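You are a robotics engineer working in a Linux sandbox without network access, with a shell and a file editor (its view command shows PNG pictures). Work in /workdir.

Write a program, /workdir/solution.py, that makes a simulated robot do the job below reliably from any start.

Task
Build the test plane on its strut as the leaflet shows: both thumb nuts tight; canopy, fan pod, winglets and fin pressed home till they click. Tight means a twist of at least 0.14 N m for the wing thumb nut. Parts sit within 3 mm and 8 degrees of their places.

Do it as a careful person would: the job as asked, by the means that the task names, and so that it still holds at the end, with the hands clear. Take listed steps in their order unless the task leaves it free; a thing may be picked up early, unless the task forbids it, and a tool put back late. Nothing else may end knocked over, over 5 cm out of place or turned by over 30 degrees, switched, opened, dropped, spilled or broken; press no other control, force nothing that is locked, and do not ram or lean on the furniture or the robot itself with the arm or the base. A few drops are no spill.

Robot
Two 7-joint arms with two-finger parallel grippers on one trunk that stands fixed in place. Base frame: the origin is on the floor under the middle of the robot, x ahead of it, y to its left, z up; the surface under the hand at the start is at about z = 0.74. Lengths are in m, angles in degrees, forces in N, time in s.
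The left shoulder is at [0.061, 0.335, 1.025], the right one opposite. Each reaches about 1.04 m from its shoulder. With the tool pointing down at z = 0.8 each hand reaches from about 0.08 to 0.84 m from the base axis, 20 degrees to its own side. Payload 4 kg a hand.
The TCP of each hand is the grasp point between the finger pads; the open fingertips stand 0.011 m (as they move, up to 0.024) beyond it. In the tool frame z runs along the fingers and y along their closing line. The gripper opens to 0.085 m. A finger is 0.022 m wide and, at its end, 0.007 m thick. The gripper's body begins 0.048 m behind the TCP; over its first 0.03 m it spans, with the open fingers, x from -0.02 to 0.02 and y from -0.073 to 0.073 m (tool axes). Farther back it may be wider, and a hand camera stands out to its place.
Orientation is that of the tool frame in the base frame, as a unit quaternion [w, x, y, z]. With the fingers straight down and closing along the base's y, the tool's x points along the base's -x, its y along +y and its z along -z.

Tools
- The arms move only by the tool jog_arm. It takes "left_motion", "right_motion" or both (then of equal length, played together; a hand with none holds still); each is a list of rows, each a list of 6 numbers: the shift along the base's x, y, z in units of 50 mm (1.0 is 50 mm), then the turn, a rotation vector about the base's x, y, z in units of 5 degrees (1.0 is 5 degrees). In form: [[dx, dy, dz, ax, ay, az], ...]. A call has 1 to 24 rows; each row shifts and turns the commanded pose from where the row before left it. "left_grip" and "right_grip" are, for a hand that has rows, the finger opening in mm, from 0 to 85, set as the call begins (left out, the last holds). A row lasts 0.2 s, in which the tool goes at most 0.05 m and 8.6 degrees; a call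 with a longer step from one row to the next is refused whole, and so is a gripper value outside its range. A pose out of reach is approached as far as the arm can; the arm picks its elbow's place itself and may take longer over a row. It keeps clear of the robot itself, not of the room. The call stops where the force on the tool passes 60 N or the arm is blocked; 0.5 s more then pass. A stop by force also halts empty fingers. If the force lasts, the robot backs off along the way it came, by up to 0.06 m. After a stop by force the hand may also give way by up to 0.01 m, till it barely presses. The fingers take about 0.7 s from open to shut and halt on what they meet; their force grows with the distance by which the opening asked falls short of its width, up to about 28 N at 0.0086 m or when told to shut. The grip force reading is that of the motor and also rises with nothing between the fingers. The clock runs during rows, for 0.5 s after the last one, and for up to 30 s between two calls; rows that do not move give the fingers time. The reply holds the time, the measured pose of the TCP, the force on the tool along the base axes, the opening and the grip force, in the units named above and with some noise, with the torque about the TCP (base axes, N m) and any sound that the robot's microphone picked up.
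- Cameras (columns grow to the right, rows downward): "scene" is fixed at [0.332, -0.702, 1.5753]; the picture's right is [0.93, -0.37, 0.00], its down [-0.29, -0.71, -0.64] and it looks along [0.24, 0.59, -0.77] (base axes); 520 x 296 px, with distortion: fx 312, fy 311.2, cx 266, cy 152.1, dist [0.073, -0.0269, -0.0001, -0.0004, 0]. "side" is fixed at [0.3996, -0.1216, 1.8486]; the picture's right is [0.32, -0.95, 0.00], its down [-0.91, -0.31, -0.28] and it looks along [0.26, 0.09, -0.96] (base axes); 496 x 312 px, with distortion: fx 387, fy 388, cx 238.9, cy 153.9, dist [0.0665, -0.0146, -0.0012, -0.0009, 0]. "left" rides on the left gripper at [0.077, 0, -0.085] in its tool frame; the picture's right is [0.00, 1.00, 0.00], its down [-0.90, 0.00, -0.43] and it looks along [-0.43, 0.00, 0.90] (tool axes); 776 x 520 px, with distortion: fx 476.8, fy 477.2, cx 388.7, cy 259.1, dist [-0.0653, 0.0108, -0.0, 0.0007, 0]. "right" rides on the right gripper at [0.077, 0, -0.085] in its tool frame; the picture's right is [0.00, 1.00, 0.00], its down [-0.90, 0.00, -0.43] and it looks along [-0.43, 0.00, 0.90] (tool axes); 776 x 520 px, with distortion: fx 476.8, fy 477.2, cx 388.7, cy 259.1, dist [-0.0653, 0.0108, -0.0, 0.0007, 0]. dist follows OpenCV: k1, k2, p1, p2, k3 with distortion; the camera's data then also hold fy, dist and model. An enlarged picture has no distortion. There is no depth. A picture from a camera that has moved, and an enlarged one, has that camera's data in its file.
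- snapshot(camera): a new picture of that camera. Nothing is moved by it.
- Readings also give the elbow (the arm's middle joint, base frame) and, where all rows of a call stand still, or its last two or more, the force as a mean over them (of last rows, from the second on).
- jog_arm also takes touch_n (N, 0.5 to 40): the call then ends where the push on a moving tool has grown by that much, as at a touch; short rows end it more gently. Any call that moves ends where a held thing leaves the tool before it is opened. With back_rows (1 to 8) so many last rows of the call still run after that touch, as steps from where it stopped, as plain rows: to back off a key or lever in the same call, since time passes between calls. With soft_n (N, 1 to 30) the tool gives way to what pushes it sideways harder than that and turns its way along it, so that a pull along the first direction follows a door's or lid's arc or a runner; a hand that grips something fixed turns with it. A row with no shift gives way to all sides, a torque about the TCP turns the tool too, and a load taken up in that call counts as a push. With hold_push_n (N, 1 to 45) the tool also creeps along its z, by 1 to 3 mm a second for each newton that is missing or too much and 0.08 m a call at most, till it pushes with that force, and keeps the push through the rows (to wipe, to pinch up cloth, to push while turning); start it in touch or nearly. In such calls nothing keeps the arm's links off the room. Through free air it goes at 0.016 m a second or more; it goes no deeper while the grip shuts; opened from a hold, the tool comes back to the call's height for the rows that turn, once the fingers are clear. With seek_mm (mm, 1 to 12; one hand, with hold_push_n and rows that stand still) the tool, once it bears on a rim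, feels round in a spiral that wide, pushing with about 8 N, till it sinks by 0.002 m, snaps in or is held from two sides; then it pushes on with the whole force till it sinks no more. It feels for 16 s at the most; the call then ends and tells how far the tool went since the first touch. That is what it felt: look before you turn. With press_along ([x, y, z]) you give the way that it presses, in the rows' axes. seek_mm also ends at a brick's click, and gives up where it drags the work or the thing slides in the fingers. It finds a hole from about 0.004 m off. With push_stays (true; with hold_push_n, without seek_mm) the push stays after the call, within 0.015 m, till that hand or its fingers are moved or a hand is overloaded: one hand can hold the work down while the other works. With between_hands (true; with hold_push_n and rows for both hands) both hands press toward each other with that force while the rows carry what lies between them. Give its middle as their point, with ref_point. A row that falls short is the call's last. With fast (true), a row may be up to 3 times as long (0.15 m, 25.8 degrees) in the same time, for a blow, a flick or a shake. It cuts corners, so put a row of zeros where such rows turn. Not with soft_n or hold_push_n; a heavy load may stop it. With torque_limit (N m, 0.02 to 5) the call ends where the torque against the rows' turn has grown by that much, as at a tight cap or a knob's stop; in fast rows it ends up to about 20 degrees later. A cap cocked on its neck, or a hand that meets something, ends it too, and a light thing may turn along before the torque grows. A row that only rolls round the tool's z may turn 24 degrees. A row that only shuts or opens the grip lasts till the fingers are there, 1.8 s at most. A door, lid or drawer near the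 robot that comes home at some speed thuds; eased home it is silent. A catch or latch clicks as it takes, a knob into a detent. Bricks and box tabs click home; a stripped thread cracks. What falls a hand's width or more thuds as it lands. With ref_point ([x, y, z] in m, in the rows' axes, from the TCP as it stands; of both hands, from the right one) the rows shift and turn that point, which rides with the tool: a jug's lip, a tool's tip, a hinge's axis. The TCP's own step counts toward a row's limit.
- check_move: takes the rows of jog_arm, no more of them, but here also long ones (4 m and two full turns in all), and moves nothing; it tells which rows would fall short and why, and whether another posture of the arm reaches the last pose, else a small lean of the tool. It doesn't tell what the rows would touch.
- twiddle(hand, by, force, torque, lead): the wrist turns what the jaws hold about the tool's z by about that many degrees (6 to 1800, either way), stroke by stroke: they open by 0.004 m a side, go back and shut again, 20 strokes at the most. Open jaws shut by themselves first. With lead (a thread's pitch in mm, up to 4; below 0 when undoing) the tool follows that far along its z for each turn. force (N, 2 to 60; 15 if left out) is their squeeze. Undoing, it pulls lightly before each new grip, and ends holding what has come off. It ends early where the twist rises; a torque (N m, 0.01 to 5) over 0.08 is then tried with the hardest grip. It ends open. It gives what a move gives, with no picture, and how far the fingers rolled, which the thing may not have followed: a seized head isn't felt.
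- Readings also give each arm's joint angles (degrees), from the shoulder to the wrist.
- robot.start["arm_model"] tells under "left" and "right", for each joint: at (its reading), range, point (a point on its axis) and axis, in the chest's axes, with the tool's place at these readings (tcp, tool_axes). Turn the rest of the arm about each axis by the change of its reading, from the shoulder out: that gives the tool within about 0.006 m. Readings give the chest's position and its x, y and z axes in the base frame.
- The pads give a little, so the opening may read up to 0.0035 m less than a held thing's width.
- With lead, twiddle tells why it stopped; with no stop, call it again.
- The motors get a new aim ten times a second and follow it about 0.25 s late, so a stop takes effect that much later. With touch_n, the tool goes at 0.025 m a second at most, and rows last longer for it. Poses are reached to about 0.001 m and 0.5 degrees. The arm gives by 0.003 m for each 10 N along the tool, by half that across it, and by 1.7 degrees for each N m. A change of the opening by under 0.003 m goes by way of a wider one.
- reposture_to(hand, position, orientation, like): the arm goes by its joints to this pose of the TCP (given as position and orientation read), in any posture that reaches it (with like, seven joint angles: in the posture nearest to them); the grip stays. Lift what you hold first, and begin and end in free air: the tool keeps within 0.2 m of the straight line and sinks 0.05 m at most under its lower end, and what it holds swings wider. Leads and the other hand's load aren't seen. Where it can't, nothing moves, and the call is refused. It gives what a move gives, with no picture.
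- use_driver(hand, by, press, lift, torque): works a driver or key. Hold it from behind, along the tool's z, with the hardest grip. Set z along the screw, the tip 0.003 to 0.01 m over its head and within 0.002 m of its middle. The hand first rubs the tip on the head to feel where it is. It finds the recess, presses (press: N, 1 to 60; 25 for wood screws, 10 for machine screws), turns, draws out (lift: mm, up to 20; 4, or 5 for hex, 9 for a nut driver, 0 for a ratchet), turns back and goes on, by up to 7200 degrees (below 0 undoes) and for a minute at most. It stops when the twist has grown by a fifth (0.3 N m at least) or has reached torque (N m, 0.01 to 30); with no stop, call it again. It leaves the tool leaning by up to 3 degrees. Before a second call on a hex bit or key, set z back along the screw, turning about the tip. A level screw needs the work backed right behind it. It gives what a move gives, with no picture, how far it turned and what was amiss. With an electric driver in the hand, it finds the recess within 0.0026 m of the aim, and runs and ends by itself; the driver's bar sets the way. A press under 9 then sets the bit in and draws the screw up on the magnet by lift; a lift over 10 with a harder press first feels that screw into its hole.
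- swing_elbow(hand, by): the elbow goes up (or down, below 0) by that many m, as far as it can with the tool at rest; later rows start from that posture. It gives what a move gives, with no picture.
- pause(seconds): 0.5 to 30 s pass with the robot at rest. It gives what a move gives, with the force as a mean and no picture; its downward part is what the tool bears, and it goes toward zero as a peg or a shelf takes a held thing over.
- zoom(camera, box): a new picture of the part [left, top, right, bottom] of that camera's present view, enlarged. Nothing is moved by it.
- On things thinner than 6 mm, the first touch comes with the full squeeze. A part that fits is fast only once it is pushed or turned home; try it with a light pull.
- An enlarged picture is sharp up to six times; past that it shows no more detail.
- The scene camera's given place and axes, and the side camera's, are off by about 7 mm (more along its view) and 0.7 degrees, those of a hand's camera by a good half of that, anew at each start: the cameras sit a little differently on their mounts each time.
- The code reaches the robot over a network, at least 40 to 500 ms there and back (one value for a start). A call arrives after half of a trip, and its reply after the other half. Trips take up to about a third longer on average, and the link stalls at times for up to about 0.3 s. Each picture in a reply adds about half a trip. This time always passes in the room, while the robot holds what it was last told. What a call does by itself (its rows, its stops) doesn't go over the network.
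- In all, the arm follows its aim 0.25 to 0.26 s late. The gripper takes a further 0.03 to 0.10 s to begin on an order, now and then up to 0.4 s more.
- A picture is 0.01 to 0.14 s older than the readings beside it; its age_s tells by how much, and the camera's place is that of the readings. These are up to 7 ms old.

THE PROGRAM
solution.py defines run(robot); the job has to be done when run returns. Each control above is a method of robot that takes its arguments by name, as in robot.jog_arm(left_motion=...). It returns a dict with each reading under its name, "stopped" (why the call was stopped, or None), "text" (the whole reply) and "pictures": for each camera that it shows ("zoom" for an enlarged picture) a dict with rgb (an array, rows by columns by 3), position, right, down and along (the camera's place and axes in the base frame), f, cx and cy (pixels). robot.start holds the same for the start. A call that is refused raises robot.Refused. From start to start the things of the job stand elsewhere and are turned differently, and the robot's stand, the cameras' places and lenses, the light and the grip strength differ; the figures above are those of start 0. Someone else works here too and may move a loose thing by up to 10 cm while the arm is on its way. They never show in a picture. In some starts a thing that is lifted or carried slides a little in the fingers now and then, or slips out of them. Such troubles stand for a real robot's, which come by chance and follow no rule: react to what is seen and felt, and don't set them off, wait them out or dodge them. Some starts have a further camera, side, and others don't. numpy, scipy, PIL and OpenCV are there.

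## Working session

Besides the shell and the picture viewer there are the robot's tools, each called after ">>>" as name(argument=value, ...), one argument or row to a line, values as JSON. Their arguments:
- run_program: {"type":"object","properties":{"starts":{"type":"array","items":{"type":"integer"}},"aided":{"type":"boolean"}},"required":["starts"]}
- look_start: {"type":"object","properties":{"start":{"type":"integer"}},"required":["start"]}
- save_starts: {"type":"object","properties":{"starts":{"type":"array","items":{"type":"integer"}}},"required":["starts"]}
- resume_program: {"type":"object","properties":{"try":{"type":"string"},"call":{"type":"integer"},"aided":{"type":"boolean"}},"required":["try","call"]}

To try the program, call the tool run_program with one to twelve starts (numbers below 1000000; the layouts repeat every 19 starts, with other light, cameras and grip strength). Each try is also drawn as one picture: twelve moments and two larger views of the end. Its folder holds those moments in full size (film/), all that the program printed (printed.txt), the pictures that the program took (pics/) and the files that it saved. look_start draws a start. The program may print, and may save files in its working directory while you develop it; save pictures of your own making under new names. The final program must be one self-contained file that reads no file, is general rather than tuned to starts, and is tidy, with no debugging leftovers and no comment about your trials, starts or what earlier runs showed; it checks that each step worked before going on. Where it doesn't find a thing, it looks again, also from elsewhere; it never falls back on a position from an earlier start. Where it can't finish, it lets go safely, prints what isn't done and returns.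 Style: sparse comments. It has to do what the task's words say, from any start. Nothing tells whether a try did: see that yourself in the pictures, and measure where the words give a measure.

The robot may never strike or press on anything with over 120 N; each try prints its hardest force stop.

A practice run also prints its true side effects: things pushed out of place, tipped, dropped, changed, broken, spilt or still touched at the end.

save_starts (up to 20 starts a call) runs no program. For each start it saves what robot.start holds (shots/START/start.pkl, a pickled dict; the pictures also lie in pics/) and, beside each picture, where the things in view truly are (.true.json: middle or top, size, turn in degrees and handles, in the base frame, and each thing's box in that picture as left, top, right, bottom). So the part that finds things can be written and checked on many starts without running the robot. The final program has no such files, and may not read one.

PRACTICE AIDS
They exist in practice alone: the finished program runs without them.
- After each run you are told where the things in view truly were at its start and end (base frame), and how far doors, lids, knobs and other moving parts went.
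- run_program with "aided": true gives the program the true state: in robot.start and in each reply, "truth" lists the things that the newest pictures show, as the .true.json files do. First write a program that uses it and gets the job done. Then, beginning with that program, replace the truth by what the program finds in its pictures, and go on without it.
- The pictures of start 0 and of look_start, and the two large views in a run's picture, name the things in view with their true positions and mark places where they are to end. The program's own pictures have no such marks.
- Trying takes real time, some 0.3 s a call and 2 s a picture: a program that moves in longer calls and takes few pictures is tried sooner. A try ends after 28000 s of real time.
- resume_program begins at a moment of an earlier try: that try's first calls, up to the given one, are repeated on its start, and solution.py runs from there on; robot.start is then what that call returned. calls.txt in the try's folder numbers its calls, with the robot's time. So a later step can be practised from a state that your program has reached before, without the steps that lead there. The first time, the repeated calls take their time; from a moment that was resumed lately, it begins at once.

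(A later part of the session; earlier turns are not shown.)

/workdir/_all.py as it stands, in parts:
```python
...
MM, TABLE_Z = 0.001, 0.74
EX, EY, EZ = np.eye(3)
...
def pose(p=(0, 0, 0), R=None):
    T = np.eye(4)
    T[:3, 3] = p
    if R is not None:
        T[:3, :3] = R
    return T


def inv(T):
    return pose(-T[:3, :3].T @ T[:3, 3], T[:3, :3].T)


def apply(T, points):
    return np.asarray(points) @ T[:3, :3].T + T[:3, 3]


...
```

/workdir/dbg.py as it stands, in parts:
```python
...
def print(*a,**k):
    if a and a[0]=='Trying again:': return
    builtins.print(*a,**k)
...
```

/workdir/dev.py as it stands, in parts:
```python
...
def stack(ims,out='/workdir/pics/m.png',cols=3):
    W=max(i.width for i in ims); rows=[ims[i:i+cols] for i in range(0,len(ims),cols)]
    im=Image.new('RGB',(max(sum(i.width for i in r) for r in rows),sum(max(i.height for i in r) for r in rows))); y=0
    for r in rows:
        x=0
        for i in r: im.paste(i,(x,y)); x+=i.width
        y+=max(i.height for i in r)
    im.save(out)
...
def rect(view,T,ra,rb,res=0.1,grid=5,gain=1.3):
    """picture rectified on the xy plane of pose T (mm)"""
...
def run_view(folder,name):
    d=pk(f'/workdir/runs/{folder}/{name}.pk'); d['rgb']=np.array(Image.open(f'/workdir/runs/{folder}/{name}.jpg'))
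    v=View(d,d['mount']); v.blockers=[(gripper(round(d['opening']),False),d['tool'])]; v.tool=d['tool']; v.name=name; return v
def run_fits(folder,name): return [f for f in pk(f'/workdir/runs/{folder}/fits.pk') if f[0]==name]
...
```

View /workdir/pics/m.png

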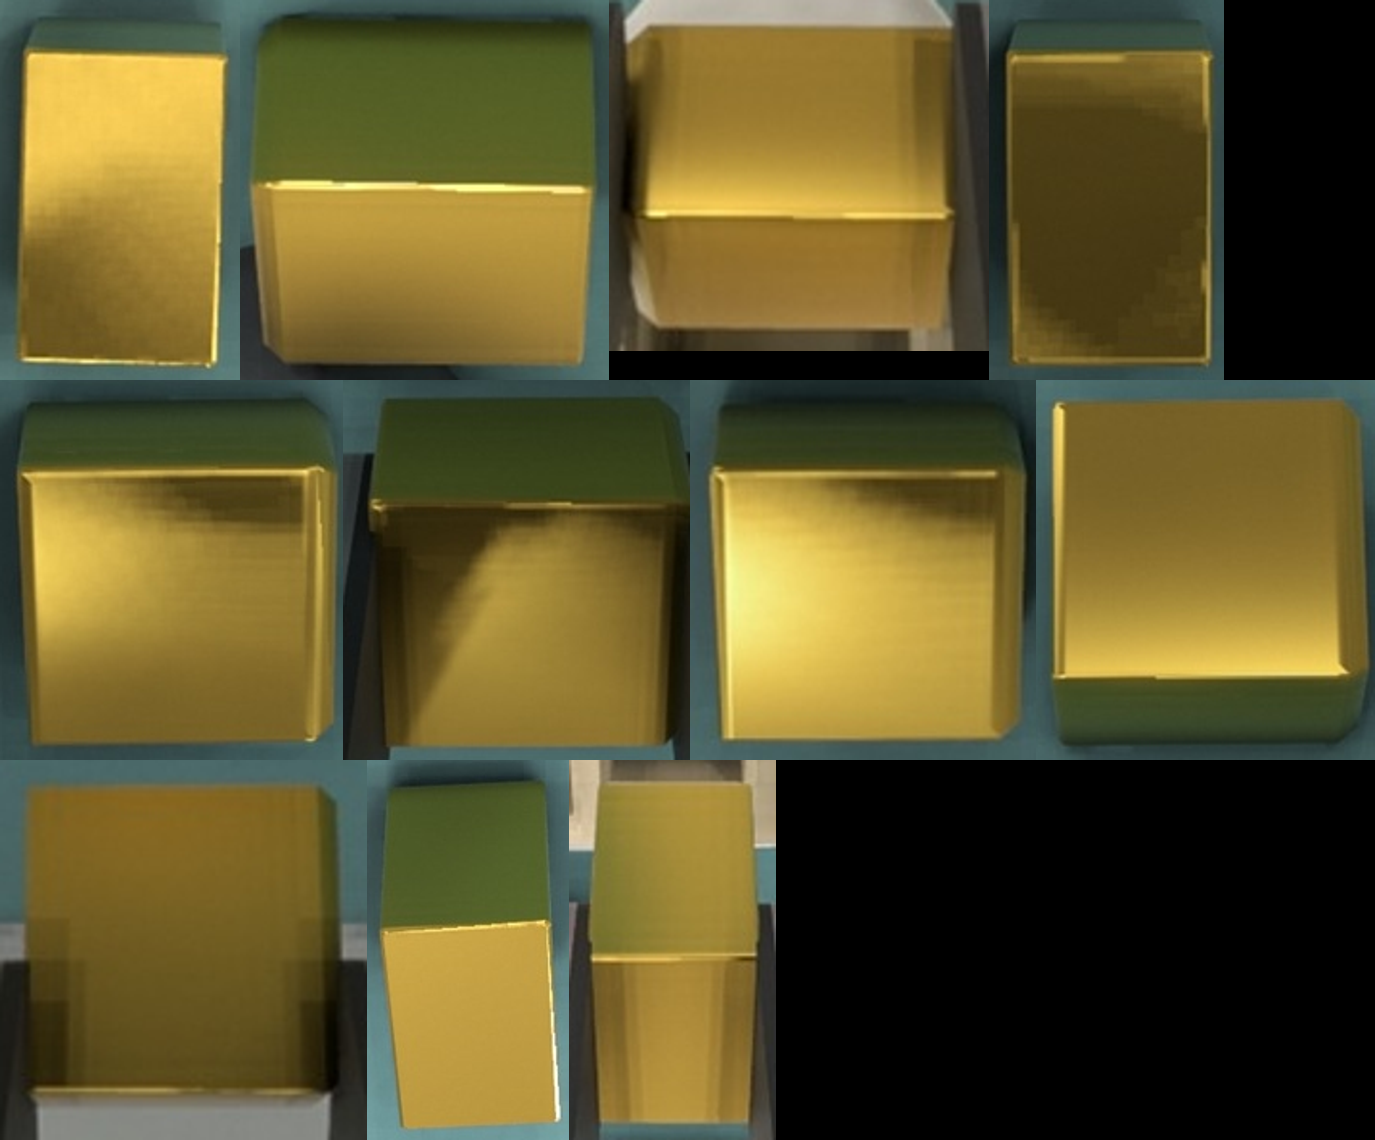

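```bash
cd /workdir && sed -n 1,105p src/b_shapes.py; sed -n '/^class Solid/,$p' src/a_geometry.py
```

```text
# ------------------------------------------------- the kit, in mm, x forward

def blade(outline, half, colour):
    return Solid([(x, s * half, z) for x, z in outline for s in (1, -1)], colour)


def tube(x0, x1, z, r, colour, edges=True):
    return Solid([(x, a, z + b) for a, b, _ in ring(0, 0, 0, r, 24) for x in (x0, x1)], colour, edges)


def brick(half_x, half_y, height, corner, colour):
    return Shape([Solid(np.vstack([oblong(0, 0, z, half_x, half_y, corner) for z in (0, height)]), colour)])


def fuselage_shape():
    def rib(x, half, top, depth):
        section = (0.8, 0), (1, 0.3), (1, 0.7), (0.6, 1)
        return [(x, s * half * w, top - depth * d) for s in (1, -1) for w, d in section]

    body = (rib(-128, 9.5, 0, 15) + rib(-90, 17, 0, 26) + rib(-35, 24, 0, 36) + rib(138, 24, 0, 36)
            + rib(154, 20.5, -2, 31) + rib(166, 12, -6, 22))
    solids = [Solid(body, "white", False), Solid(rib(166, 12, -6, 22) + rib(177, 2, -15, 4), "orange", False),
              tube(-161, -128, -7, 5, "dark", False), box((-200.6, -160.9), 21.9, (-13.5, 0), "dark"),
              box((46.2, 139.9), 15.9, (0, 5.3), "wood"), box(60.2, 34.5, (-80, -74), "white", False),
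              box(20, 7, (-74, -30), "white", False)]
    for s in (1, -1):
        solids += [box(24, sorted((s * 20.9, s * 48.1)), (-6, 0.01), "white"),
                   rod(STUD_X, s * STUD_Y, [(0, 2), (21, 2)], "white", False, 8),
                   rod(TAIL_X, s * 16, [(0, 2), (4, 2), (8, 0.8)], "white", False, 8)]
    holes = [(-56.35, 0, 0, 12, 6.1), (-92.4, 0, 0, 12, 6.1), (-117.5, 0, 0, 3, 3), (58.8, 0, 5.3, 7.35, 12.3),
             (TRAY_X, 0, 5.3, 22.5, 11.8), (127.35, 0, 5.3, 7.3, 11.3), (TAIL_X, 0, 0, 10, 2.2)]
    return Shape(solids, [(oblong(*h), EZ) for h in holes], 2)


def wing_shape():
    def rib(y, front, back, thick):
        foil = (0, .3), (.03, 0), (1, 0), (1, .08), (.7, .6), (.45, .93), (.3, 1), (.15, .88), (.05, .62)
        return [(front + (back - front) * u, y, thick * v) for u, v in foil]

    root, band, tip = (25.1, -33.2, 7.9), (19.4, -28.6, 7.5), (17.3, -26.9, 7.3)
    solids = [Solid(rib(50, *root) + rib(-50, *root) + rib(112, *band) + rib(-112, *band), "white"),
              Solid(np.r_[oblong(-2.2, 0, 22.6, 20, 9, 3), oblong(-2.2, 0, 2, 21, 9.5, 3)], "white")]
    marks = [(oblong(-2.1, 0, 22.6, 10, 2.8), EZ)]
    for s in (1, -1):
        solids += [Solid(rib(s * 112, *band) + rib(s * 135.2, *tip), "orange"),
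                   box((-25.9, 16), sorted((s * 135.2, s * 147.2)), (0, 10.7), "orange")]
        marks += [(oblong(-4.1, s * 141.2, 10.7, 8.9, 2.6), EZ), (ring(0, s * STUD_Y, 9.2, 8.7), EZ),
                  (ring(0, s * STUD_Y, 9.2, 3, 12), EZ)]
    return Shape(solids, marks, 2)


def tailplane_shape():
    outline = (20.2, 22.1), (6.1, 62.3), (-18.1, 62.3), (-20.2, 22.1)
    plate = Solid([(x, s * y, z) for x, y in outline for s in (1, -1) for z in (0, 4.5)], "orange")
    return Shape([plate], [(oblong(0, 0, 4.5, 9.3, 2.2), EZ)] + [(ring(0, y, 4.5, 2.3, 12), EZ) for y in (16, -16)])


def canopy_shape():
    front = (0, 50.4, 18.8), (8, 50.4, 18.8), (15.5, 47.4, 18.4), (20.4, 40.6, 16.3), (23, 30, 7)
    rear = (0, 50.4, 18.8), (16, 49.5, 18.8), (20.4, 44.7, 16.3), (23, 37, 7)
    levels = [oblong(s * x / 2, 0, z, x / 2, y, 5.4) for s, end in ((1, front), (-1, rear)) for z, x, y in end]
    return Shape([Solid(np.vstack(levels), "navy")], [(oblong(0, 0, 0, 47.9, 16.4), -EZ)])


def servo_shape():
    ears = [box(x, 5.9, (15, 17.1), "dark") for x in ((-16, -11.4), (11.4, 16))]
    labels = [box(8, y, (4, 11), "yellow", False) for y in ((-5.9, -5.8), (5.8, 5.9))]
    horn = [rod(5.5, 0, [(22.4, 5.7), (28, 5.7)], "dark"), rod(5.5, 0, [(28, 5.7), (29.5, 5.7)], "white")]
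    return Shape(ears + labels + [box(11.4, 5.9, (0, 22.4), "dark")] + horn, gap=1)


def rack_shape():
    return Shape([box(24, (-152, 72), (0, 17), "dark")], [(oblong(0, 50.3, 17, 10, 3.5), EZ)], 2)


STUD_X, STUD_Y, TAIL_X, TRAY_X = 3.8, 38.0, -180.75, 93.05
DECK_HEIGHT, THREAD_PITCH = 80 * MM, 0.8 * MM
FUSELAGE, RACK = fuselage_shape(), rack_shape()
SHAPES = {
    "nose weight": brick(7, 11, 22, 0.3, "yellow"),
    "battery": brick(22, 11.5, 29.5, 1.5, "yellow"),
    "receiver": brick(7, 12, 29.6, 1.2, "green"),
    "servo": servo_shape(),
    "canopy": canopy_shape(),
    "tailplane": tailplane_shape(),
    "wing": wing_shape(),
    "thumb nut": Shape([rod(0, 0, [(3.5, 9.85), (11.6, 9.85)], "red", n=24), rod(0, 0, [(0, 6.2), (3.5, 6.2)], "red")],
                       [(ring(0, 0, 11.6, 2.9, 12), EZ)]),
    "winglet": Shape([blade([(-16, 6.3), (16, 6.3), (-7.8, 38.1), (-21.1, 38.1)], 2, "red"),
                      box(8, 2, (0, 6.3), "red")], gap=1),
    "fan pod": Shape([tube(-20, 14, 31, 15, "dark"), tube(14, 21.1, 31, 15.4, "orange"),
                      box(13.7, 4.5, (10.4, 17), "dark"), box(9, 2.4, (0, 10.4), "dark")]),
    "aerial": Shape([rod(0, 0, [(9.6, 4.9), (24.5, 4.9), (29.3, 3.3)], "dark"),
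                     rod(0, 0, [(29.3, 3.3), (54, 2.9), (56, 1.8)], "dark"),
                     rod(0, 0, [(0, 2.4), (9.6, 2.4)], "yellow")], gap=1),
    "fin": Shape([blade([(-20, 12.4), (20, 12.4), (-6, 68.5), (-24, 68.5)], 2, "navy"),
                  box(9, 2, (0, 12.4), "navy")], gap=1),
}
# Only these marks tell the top of a brick from its bottom.
LABELS = {"battery": Shape([box(1, 1, 1, edges=False)], [(ring(x, 0, 29.5, 1.55, 12), EZ) for x in (17.2, -17.2)]),
          "receiver": Shape([box(1, 1, 1, edges=False)], [(oblong(0, 0, 29.6, 2.5, 1.3), EZ)], 0.5)}


class Solid:
    """The convex hull of points given in mm."""

    def __init__(self, points, colour="dark", edges=True):
        points = np.asarray(points, float) * MM
        self.hull = ConvexHull(points)
        self.corners = points[self.hull.vertices]
        self.planes = self.hull.equations[np.unique(self.hull.equations.round(5), axis=0, return_index=True)[1]]
        self.colour, self.has_edges = colour, edges

    def edges(self):
        hull = self.hull
        for i, (face, others) in enumerate(zip(hull.simplices, hull.neighbors)):
            for k, j in enumerate(others):
                n1, n2 = hull.equations[i, :3], hull.equations[j, :3]
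                if i < j and n1 @ n2 < 0.99999:
                    a, b = hull.points[np.delete(face, k)]
                    yield a, b, n1, n2, n1 @ n2 < 0.6

    def skin(self, gap):
        points = []
        for face in self.hull.points[self.hull.simplices]:
            sides = norm(face - np.roll(face, 1, 0))
            a, b, c = np.roll(face, 2 - sides.argmin(), 0)
            u, v = np.meshgrid(*(np.linspace(0, 1, int(1.5 * side / gap) + 2) for side in (sides.max(), sides.min())))
            points.append(a + np.outer(u, b - a) + np.outer(u * v, c - b))
        return np.vstack(points)


def box(x, y, z, colour="dark", edges=True):
    spans = [(-s, s) if np.isscalar(s) else s for s in (x, y, z)]
    return Solid(list(itertools.product(*spans)), colour, edges)


def ring(x, y, z, r, n=20):
    a = np.linspace(0, 2 * np.pi, n, endpoint=False)
    return np.c_[x + r * np.cos(a), y + r * np.sin(a), np.full(n, z)]


def rod(x, y, rings, colour="dark", edges=True, n=20):
    return Solid(np.vstack([ring(x, y, z, r, n) for z, r in rings]), colour, edges)


def oblong(x, y, z, half_x, half_y, corner=0.0):
    if not corner:
        return np.array([[x + i * half_x, y + j * half_y, z] for i, j in ((1, 1), (-1, 1), (-1, -1), (1, -1))])
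    points = []
    for k, centre in enumerate(oblong(x, y, z, half_x - corner, half_y - corner)):
        a = np.radians(90 * k + np.arange(0, 91, 30))
        points.append(centre + corner * np.c_[np.cos(a), np.sin(a), 0 * a])
    return np.vstack(points)


class Shape:
    """Convex solids, and marks: closed outlines that face along a normal."""

    def __init__(self, solids, marks=(), gap=1.5):
        self.solids = solids
        lines = [e for s in solids if s.has_edges for e in s.edges()]
        for outline, normal in marks:
            outline = np.asarray(outline) * MM
            lines += [(a, b, normal, normal, True) for a, b in zip(outline, np.roll(outline, 1, 0))]
        rows = []
        for a, b, n1, n2, sharp in lines:
            n = max(1, int(norm(b - a) / (gap * MM)))
            at = a + np.outer((np.arange(n) + 0.5) / n, b - a)
            rows.append(np.c_[at, np.tile(np.r_[unit(b - a), n1, n2, sharp], (n, 1))])
        rows = np.vstack(rows) if rows else np.zeros((0, 13))
        self.at, self.along, self.n1, self.n2 = (rows[:, i:i + 3] for i in (0, 3, 6, 9))
        self.sharp = rows[:, 12] > 0
        self.corners = np.vstack([s.corners for s in solids])
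        self.middle = (self.corners.min(0) + self.corners.max(0)) / 2
        self.radius = norm(self.corners - self.middle).max()
        self.colour = max(solids, key=lambda solid: solid.hull.volume).colour
        self.centres = np.array([(s.corners.min(0) + s.corners.max(0)) / 2 for s in solids])
        self.radii = np.array([norm(s.corners - c).max() for s, c in zip(solids, self.centres)])

    def skin(self):
        gap = 3 * MM
        points = np.vstack([self.corners] + [s.skin(gap) for s in self.solids])
        return points[np.unique(np.floor(points / gap) @ [1, 1e3, 1e6], return_index=True)[1]]

    def sample(self):
        return np.vstack([self.corners, self.skin[::len(self.skin) // 1500 + 1]])

    def size(self):
        """The mean area of its outline."""
        return ConvexHull(self.corners).area / 4

    def pieces(self):
        return [Shape([solid]) for solid in self.solids]

    def planes(self):
        return Solid(self.corners / MM).planes

    def distance(self, points):
        """How near the points come to its convex hull."""
        near = points[norm(points - self.middle) < self.radius + 0.01]
        return np.min((near @ self.planes[:, :3].T + self.planes[:, 3]).max(1), initial=0.01)

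    def stances(self):
        """The directions that may point up when it lies at rest."""
        planes = self.planes
        mass = np.average([s.corners.mean(0) for s in self.solids], 0, [s.hull.volume for s in self.solids])
        depths = planes @ np.r_[mass, 1]
        steady = ((mass - planes[:, :3] * depths[:, None]) @ planes[:, :3].T + planes[:, 3]).max(1) < 0.05 * MM
        found = [EZ]
        for up in -planes[steady, :3][np.argsort(-depths[steady])]:
            if all(angle(up, other) > 14 for other in found):
                found.append(up)
        return found

    def resting(self, up, yaw, point):
        """The pose in which it lies on the table with its middle over the point."""
        R = turn(EZ, yaw) @ swing(up, EZ)
        return pose(np.r_[(point - R @ self.middle)[:2], TABLE_Z - (self.corners @ up).min()], R)

    def landed(self, T, up):
        """The pose after it has settled on the table from T, with `up` upwards."""
        T = turned(T, swing(T[:3, :3] @ up, EZ), apply(T, self.middle))
        return shifted(T, EZ * (TABLE_Z - apply(T, self.corners)[:, 2].min()))

    def end_for_end(self, T):
        """The pose after a half turn about its own upright axis."""
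        return T @ turned(pose(), turn(EZ, 180), self.middle)

    def hides(self, points, eye, grow=-0.3 * MM):
        """Which of the points are hidden from the eye (all in the shape's own frame)."""
        hidden = np.zeros(len(points), bool)
        way = eye - points
        to = self.centres[:, None] - points
        nearest = np.clip((to * way).sum(2) / (way ** 2).sum(1), 0, 1)
        passing = norm(nearest[..., None] * way - to) < self.radii[:, None] + abs(grow)
        for i in np.flatnonzero(passing.any(1)):
            solid, near = self.solids[i], np.flatnonzero(passing[i] & ~hidden)
            height = points[near] @ solid.planes[:, :3].T + solid.planes[:, 3] - grow
            rate = way[near] @ solid.planes[:, :3].T
            t = -height / np.where(np.abs(rate) < 1e-12, 1e-12, rate)
            enter = np.where(rate < 0, t, 0).max(1)
            leave = np.where(rate >= 0, t, 1).min(1)
            hidden[near] |= np.maximum(enter, 0) < leave
        return hidden

    def seen_edges(self, eye):
        way = unit(eye - self.at)
        f1, f2 = (self.n1 * way).sum(1), (self.n2 * way).sum(1)
        keep = np.flatnonzero((f1 * f2 < 0) | (self.sharp & (f1 > 0.05) & (f2 > 0.05)))
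        return keep[~self.hides(self.at[keep], eye)]


def joined(things, origin):
    """Several shapes at their poses as one, in the frame `origin`."""
    things = [(shape, inv(origin) @ T) for shape, T in things]
    whole = Shape([Solid(apply(T, s.corners) / MM, s.colour, False) for shape, T in things for s in shape.solids])
    whole.at = np.vstack([apply(T, shape.at) for shape, T in things])
    whole.along, whole.n1, whole.n2 = (np.vstack([getattr(shape, name) @ T[:3, :3].T for shape, T in things])
                                       for name in ("along", "n1", "n2"))
    whole.sharp = np.concatenate([shape.sharp for shape, _ in things])
    return whole
```

```bash
cd /workdir && sed -n '/^def shades/,/^def likeness/p' src/c_vision.py; grep -n "FOUND nose weight" runs/0[34]*/log.txt | cut -c1-190
```

```text
def shades(colours):
    """The codes under which the colours may show."""
    return np.flatnonzero(ALIKE[[CODE[c] for c in colours]].max(0) > 0.5)


def likeness(sights, shape, T, on_mat=True):
runs/035_start59/log.txt:105:== FOUND nose weight [756.8 114.6 751. ] up [ 0. -0.  1.] tilt 0 score 0.82 alike 0.87 7.8s true ([0.757, 0.115, 0.751], -5.0, 0)
runs/036_start59/log.txt:96:== FOUND nose weight [792.3  67.9 751.1] up [-0. -0.  1.] tilt 0 score 0.85 alike 0.81 5.0s true ([0.793, 0.068, 0.751], -6.0, 0)
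runs/037_start70/log.txt:96:== FOUND nose weight [ 750.3 -261.4  752.2] up [-0.01 -0.01  1.  ] tilt 1 score 0.91 alike 0.77 4.4s true ([0.751, -0.261, 0.751], 45.0, 0)
runs/038_start77/log.txt:86:== FOUND nose weight [ 530.2 -337.3  751. ] up [-0.  0.  1.] tilt 0 score 0.71 alike 0.81 7.7s true ([0.53, -0.336, 0.751], 60.0, 0)
runs/038_start79/log.txt:96:== FOUND nose weight [ 646.7 -219.   751. ] up [-0. -0.  1.] tilt 0 score 0.73 alike 0.92 5.0s true ([0.648, -0.22, 0.751], -6.0, 0)
runs/042_start91/log.txt:99:== FOUND nose weight [ 402.4 -190.8  751.1] up [ 0. -0.  1.] tilt 0 score 0.87 alike 0.77 5.8s true ([0.402, -0.191, 0.751], 30.0, 0)
runs/042_start91/log.txt:131:== FOUND nose weight [536.9 -40.3 751.1] up [0. 0. 1.] tilt 0 score 0.72 alike 0.75 5.3s true ([0.537, -0.04, 0.751], -32.0, 0)
runs/043_start101/log.txt:96:== FOUND nose weight [ 401.9 -341.7  751.1] up [0. 0. 1.] tilt 0 score 0.87 alike 0.93 5.2s true ([0.402, -0.341, 0.751], 6.0, 90)
runs/043_start104/log.txt:94:== FOUND nose weight [ 611.5 -394.4  751. ] up [-0.  0.  1.] tilt 0 score 0.84 alike 0.87 5.1s true ([0.612, -0.394, 0.751], -12.0, 0)
runs/043_start106/log.txt:116:== FOUND nose weight [ 502.  -305.2  751. ] up [-0. -0.  1.] tilt 0 score 0.69 alike 0.83 6.0s true ([0.502, -0.304, 0.751], -117.0, 0)
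runs/044_start108/log.txt:95:== FOUND nose weight [ 695.  -287.9  751.1] up [-0.  0.  1.] tilt 0 score 0.88 alike 0.88 5.2s true ([0.695, -0.287, 0.751], 13.0, 90)
runs/045_start102/log.txt:108:== FOUND nose weight [ 630.6 -563.   751.2] up [-0. -0.  1.] tilt 0 score 0.88 alike 0.80 4.9s true ([0.63, -0.563, 0.751], -119.0, 90)
runs/045_start121/log.txt:94:== FOUND nose weight [ 671.1 -559.4  751. ] up [-0.  0.  1.] tilt 0 score 0.76 alike 0.88 4.6s true ([0.671, -0.558, 0.751], 12.0, 0)
runs/047_start125/log.txt:81:== FOUND nose weight [ 501.9 -304.7  751.3] up [-0. -0.  1.] tilt 0 score 0.82 alike 0.75 3.0s true ([0.502, -0.304, 0.751], -117.0, 0)
runs/047_start125/log.txt:112:== FOUND nose weight [ 466.5 -351.5  751.1] up [0. 0. 1.] tilt 0 score 0.86 alike 0.81 2.7s true ([0.467, -0.351, 0.751], -119.0, 0)
runs/047_start131/log.txt:94:== FOUND nose weight [ 718.3 -356.5  747. ] up [ 1. -0.  0.] tilt 90 score 0.83 alike 0.81 3.0s true ([0.719, -0.356, 0.747], -144.0, 90)
runs/049_start134/log.txt:96:== FOUND nose weight [ 553.2 -247.6  747.1] up [1. 0. 0.] tilt 90 score 0.89 alike 0.91 3.6s true ([0.553, -0.248, 0.747], 66.0, 90)
```

```bash
cd /workdir && sed -n '/^def find_edges/,$p' src/c_vision.py | head -90; sed -n '/    def tones/,/^$/p' src/c_vision.py; python3 - <<'E'
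from dev import *
ims=[]
for d,name in (('047_start131','v063'),('047_start131','v079'),('047_start131','v086'),('047_start131','v076')):
    T=[f for f in run_fits(d,name) if f[1]=='nose weight'][-1][3]; v=run_view(d,name)
    s=np.sign(apply(inv(T),v.T[:3,3])[0])
    F=T@pose([s*7*MM,0,11*MM],np.c_[EY,EZ,EX])
    print(apply(inv(F),v.T[:3,3]))
    ims.append(rect(v,F,(-15,15),(-15,15),res=0.05,grid=2,gain=1.2))
stack(ims,cols=2)
E
```

```text
def find_edges(view, shape, T, reach, others):
    """For the shape's visible edge points: the picture's edge nearest to each, across the edge."""
    eye = view.T[:3, 3]
    seen = shape.seen_edges(apply(inv(T), eye))
    seen = seen[~view.hidden(apply(T, shape.at[seen]), others)]
    at, along = apply(T, shape.at[seen]), shape.along[seen] @ T[:3, :3].T
    pixels = view.project(at)
    tangent = view.project(at + 0.1 * MM * along) - pixels
    scale = view.f[0] / norm(apply(T, shape.middle) - eye)
    keep = norm(tangent) > 0.025 * MM * scale
    at, pixels, tangent = at[keep], pixels[keep], unit(tangent[keep])
    if len(at) < 3:
        return None
    normal = tangent[:, ::-1] * [1, -1]
    span = max(reach * scale, 2.0)
    blur = 0.7 if span < 8 else 1.2 if span < 20 else 2.4
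    step = max(0.5, span / 16)
    offsets = np.arange(-int(span / step) - 2, int(span / step) + 3) * step
    profile = 0
    for slide in (-1.5, 0, 1.5):
        grid = ((pixels + slide * blur * tangent)[:, None] + offsets[:, None] * normal[:, None]).astype(np.float32)
        profile = profile + cv2.remap(view.tones(blur), grid[..., 0], grid[..., 1], cv2.INTER_LINEAR,
                                      borderMode=cv2.BORDER_REPLICATE) / 3
    slope = norm(profile[:, 2:] - profile[:, :-2]) / (2 * step) * blur
    before, middle, after = slope[:, :-2], slope[:, 1:-1], slope[:, 2:]
    offsets = offsets[2:-2]
    merit = np.where((middle >= before) & (middle > after), np.sqrt(middle), 0) * np.exp(-0.7 * (offsets / span) ** 2)
    best = np.arange(len(at)), merit.argmax(1)
    bend = before[best] - 2 * middle[best] + after[best]
    offset = offsets[best[1]] + step * np.clip(0.5 * (before[best] - after[best]) / np.minimum(bend, -1e-9), -1, 1)
    strength = np.where(merit[best] > 0, np.clip((middle[best] - 0.006) / 0.03, 0, 1), 0)
    return Edges(at, pixels, normal, offset, strength, scale)


def fit_edges(views, shape, T, slack, reaches, others=(), mount_slack=None):
    """Moves the shape onto the edges in the views. `slack` holds, column by column, the shifts and turns
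    (m, rad) that may be expected. With `mount_slack`, the camera's mount is fitted as well."""
    slack = np.diag(slack) if np.ndim(slack) == 1 else slack
    k = slack.shape[1]
    total = np.zeros(k + 6)
    for reach in reaches:
        centre, rows = apply(T, shape.middle), []
        for view in views:
            e, C = find_edges(view, shape, T, reach * MM, others), view.T
            if e is None:
                continue
            J = np.stack([((view.project(e.at + 1e-4 * a) - e.pixels) * e.normal).sum(1) for a in np.eye(3)], 1)
            J /= 1e-4 * e.scale
            A = np.zeros((len(J), len(total)))
            A[:, :k] = np.c_[J, np.cross(e.at - centre, J)] @ slack
            if mount_slack is not None:
                A[:, k:] = -np.c_[J @ C[:3, :3], np.cross(e.at - C[:3, 3], J) @ C[:3, :3]] * mount_slack
            rows.append(np.c_[A, e.offset / e.scale, e.strength])
        if not rows:
            return Fit(T, 0.0, 0)
        rows = np.vstack(rows)
        A, r, strength = rows[:, :-2], rows[:, -2], rows[:, -1]
        step = np.zeros(len(total))
        for width in np.array([0.8, 0.5, 0.35, 0.3, 0.3]) * reach * MM:
            w = strength / (1 + ((r - A @ step) / width) ** 2) ** 2 / max(2 * width, 0.6 * MM) ** 2
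            step = np.linalg.solve(A.T @ (A * w[:, None]) + np.eye(len(total)), A.T @ (w * r) - total)
        total += step
        move = slack @ step[:k]
        T = shifted(turned(T, turn(move[3:], np.degrees(1)), centre), move[:3])
        if mount_slack is not None:
            move = step[k:] * mount_slack
            views[0].mount[:] = views[0].mount @ pose(move[:3], turn(move[3:], np.degrees(1)))
    return Fit(T, np.mean(np.minimum(1, 2 * strength) * np.exp(-0.5 * ((r - A @ step) / (0.4 * MM)) ** 2)), len(r))
    def tones(self, blur):
        """Log brightness and two colour contrasts, which shadows change little."""
        if blur not in self._tones:
            logs = np.log(cv2.GaussianBlur(self.rgb.astype(np.float32), (0, 0), blur) + 40)
            mix = np.array([[0.33, 0.33, 0.33], [1.0, -1.0, 0], [0.5, 0.5, -1.0]], np.float32)
            self._tones[blur] = logs @ mix.T
        return self._tones[blur]

[ 5.14775185e-05 -7.44936450e-02  1.63453506e-01]
[0.00271071 0.07756964 0.17356796]
[0.00143478 0.02881322 0.12224112]
[ 0.0009869  -0.07347714  0.16397795]
```

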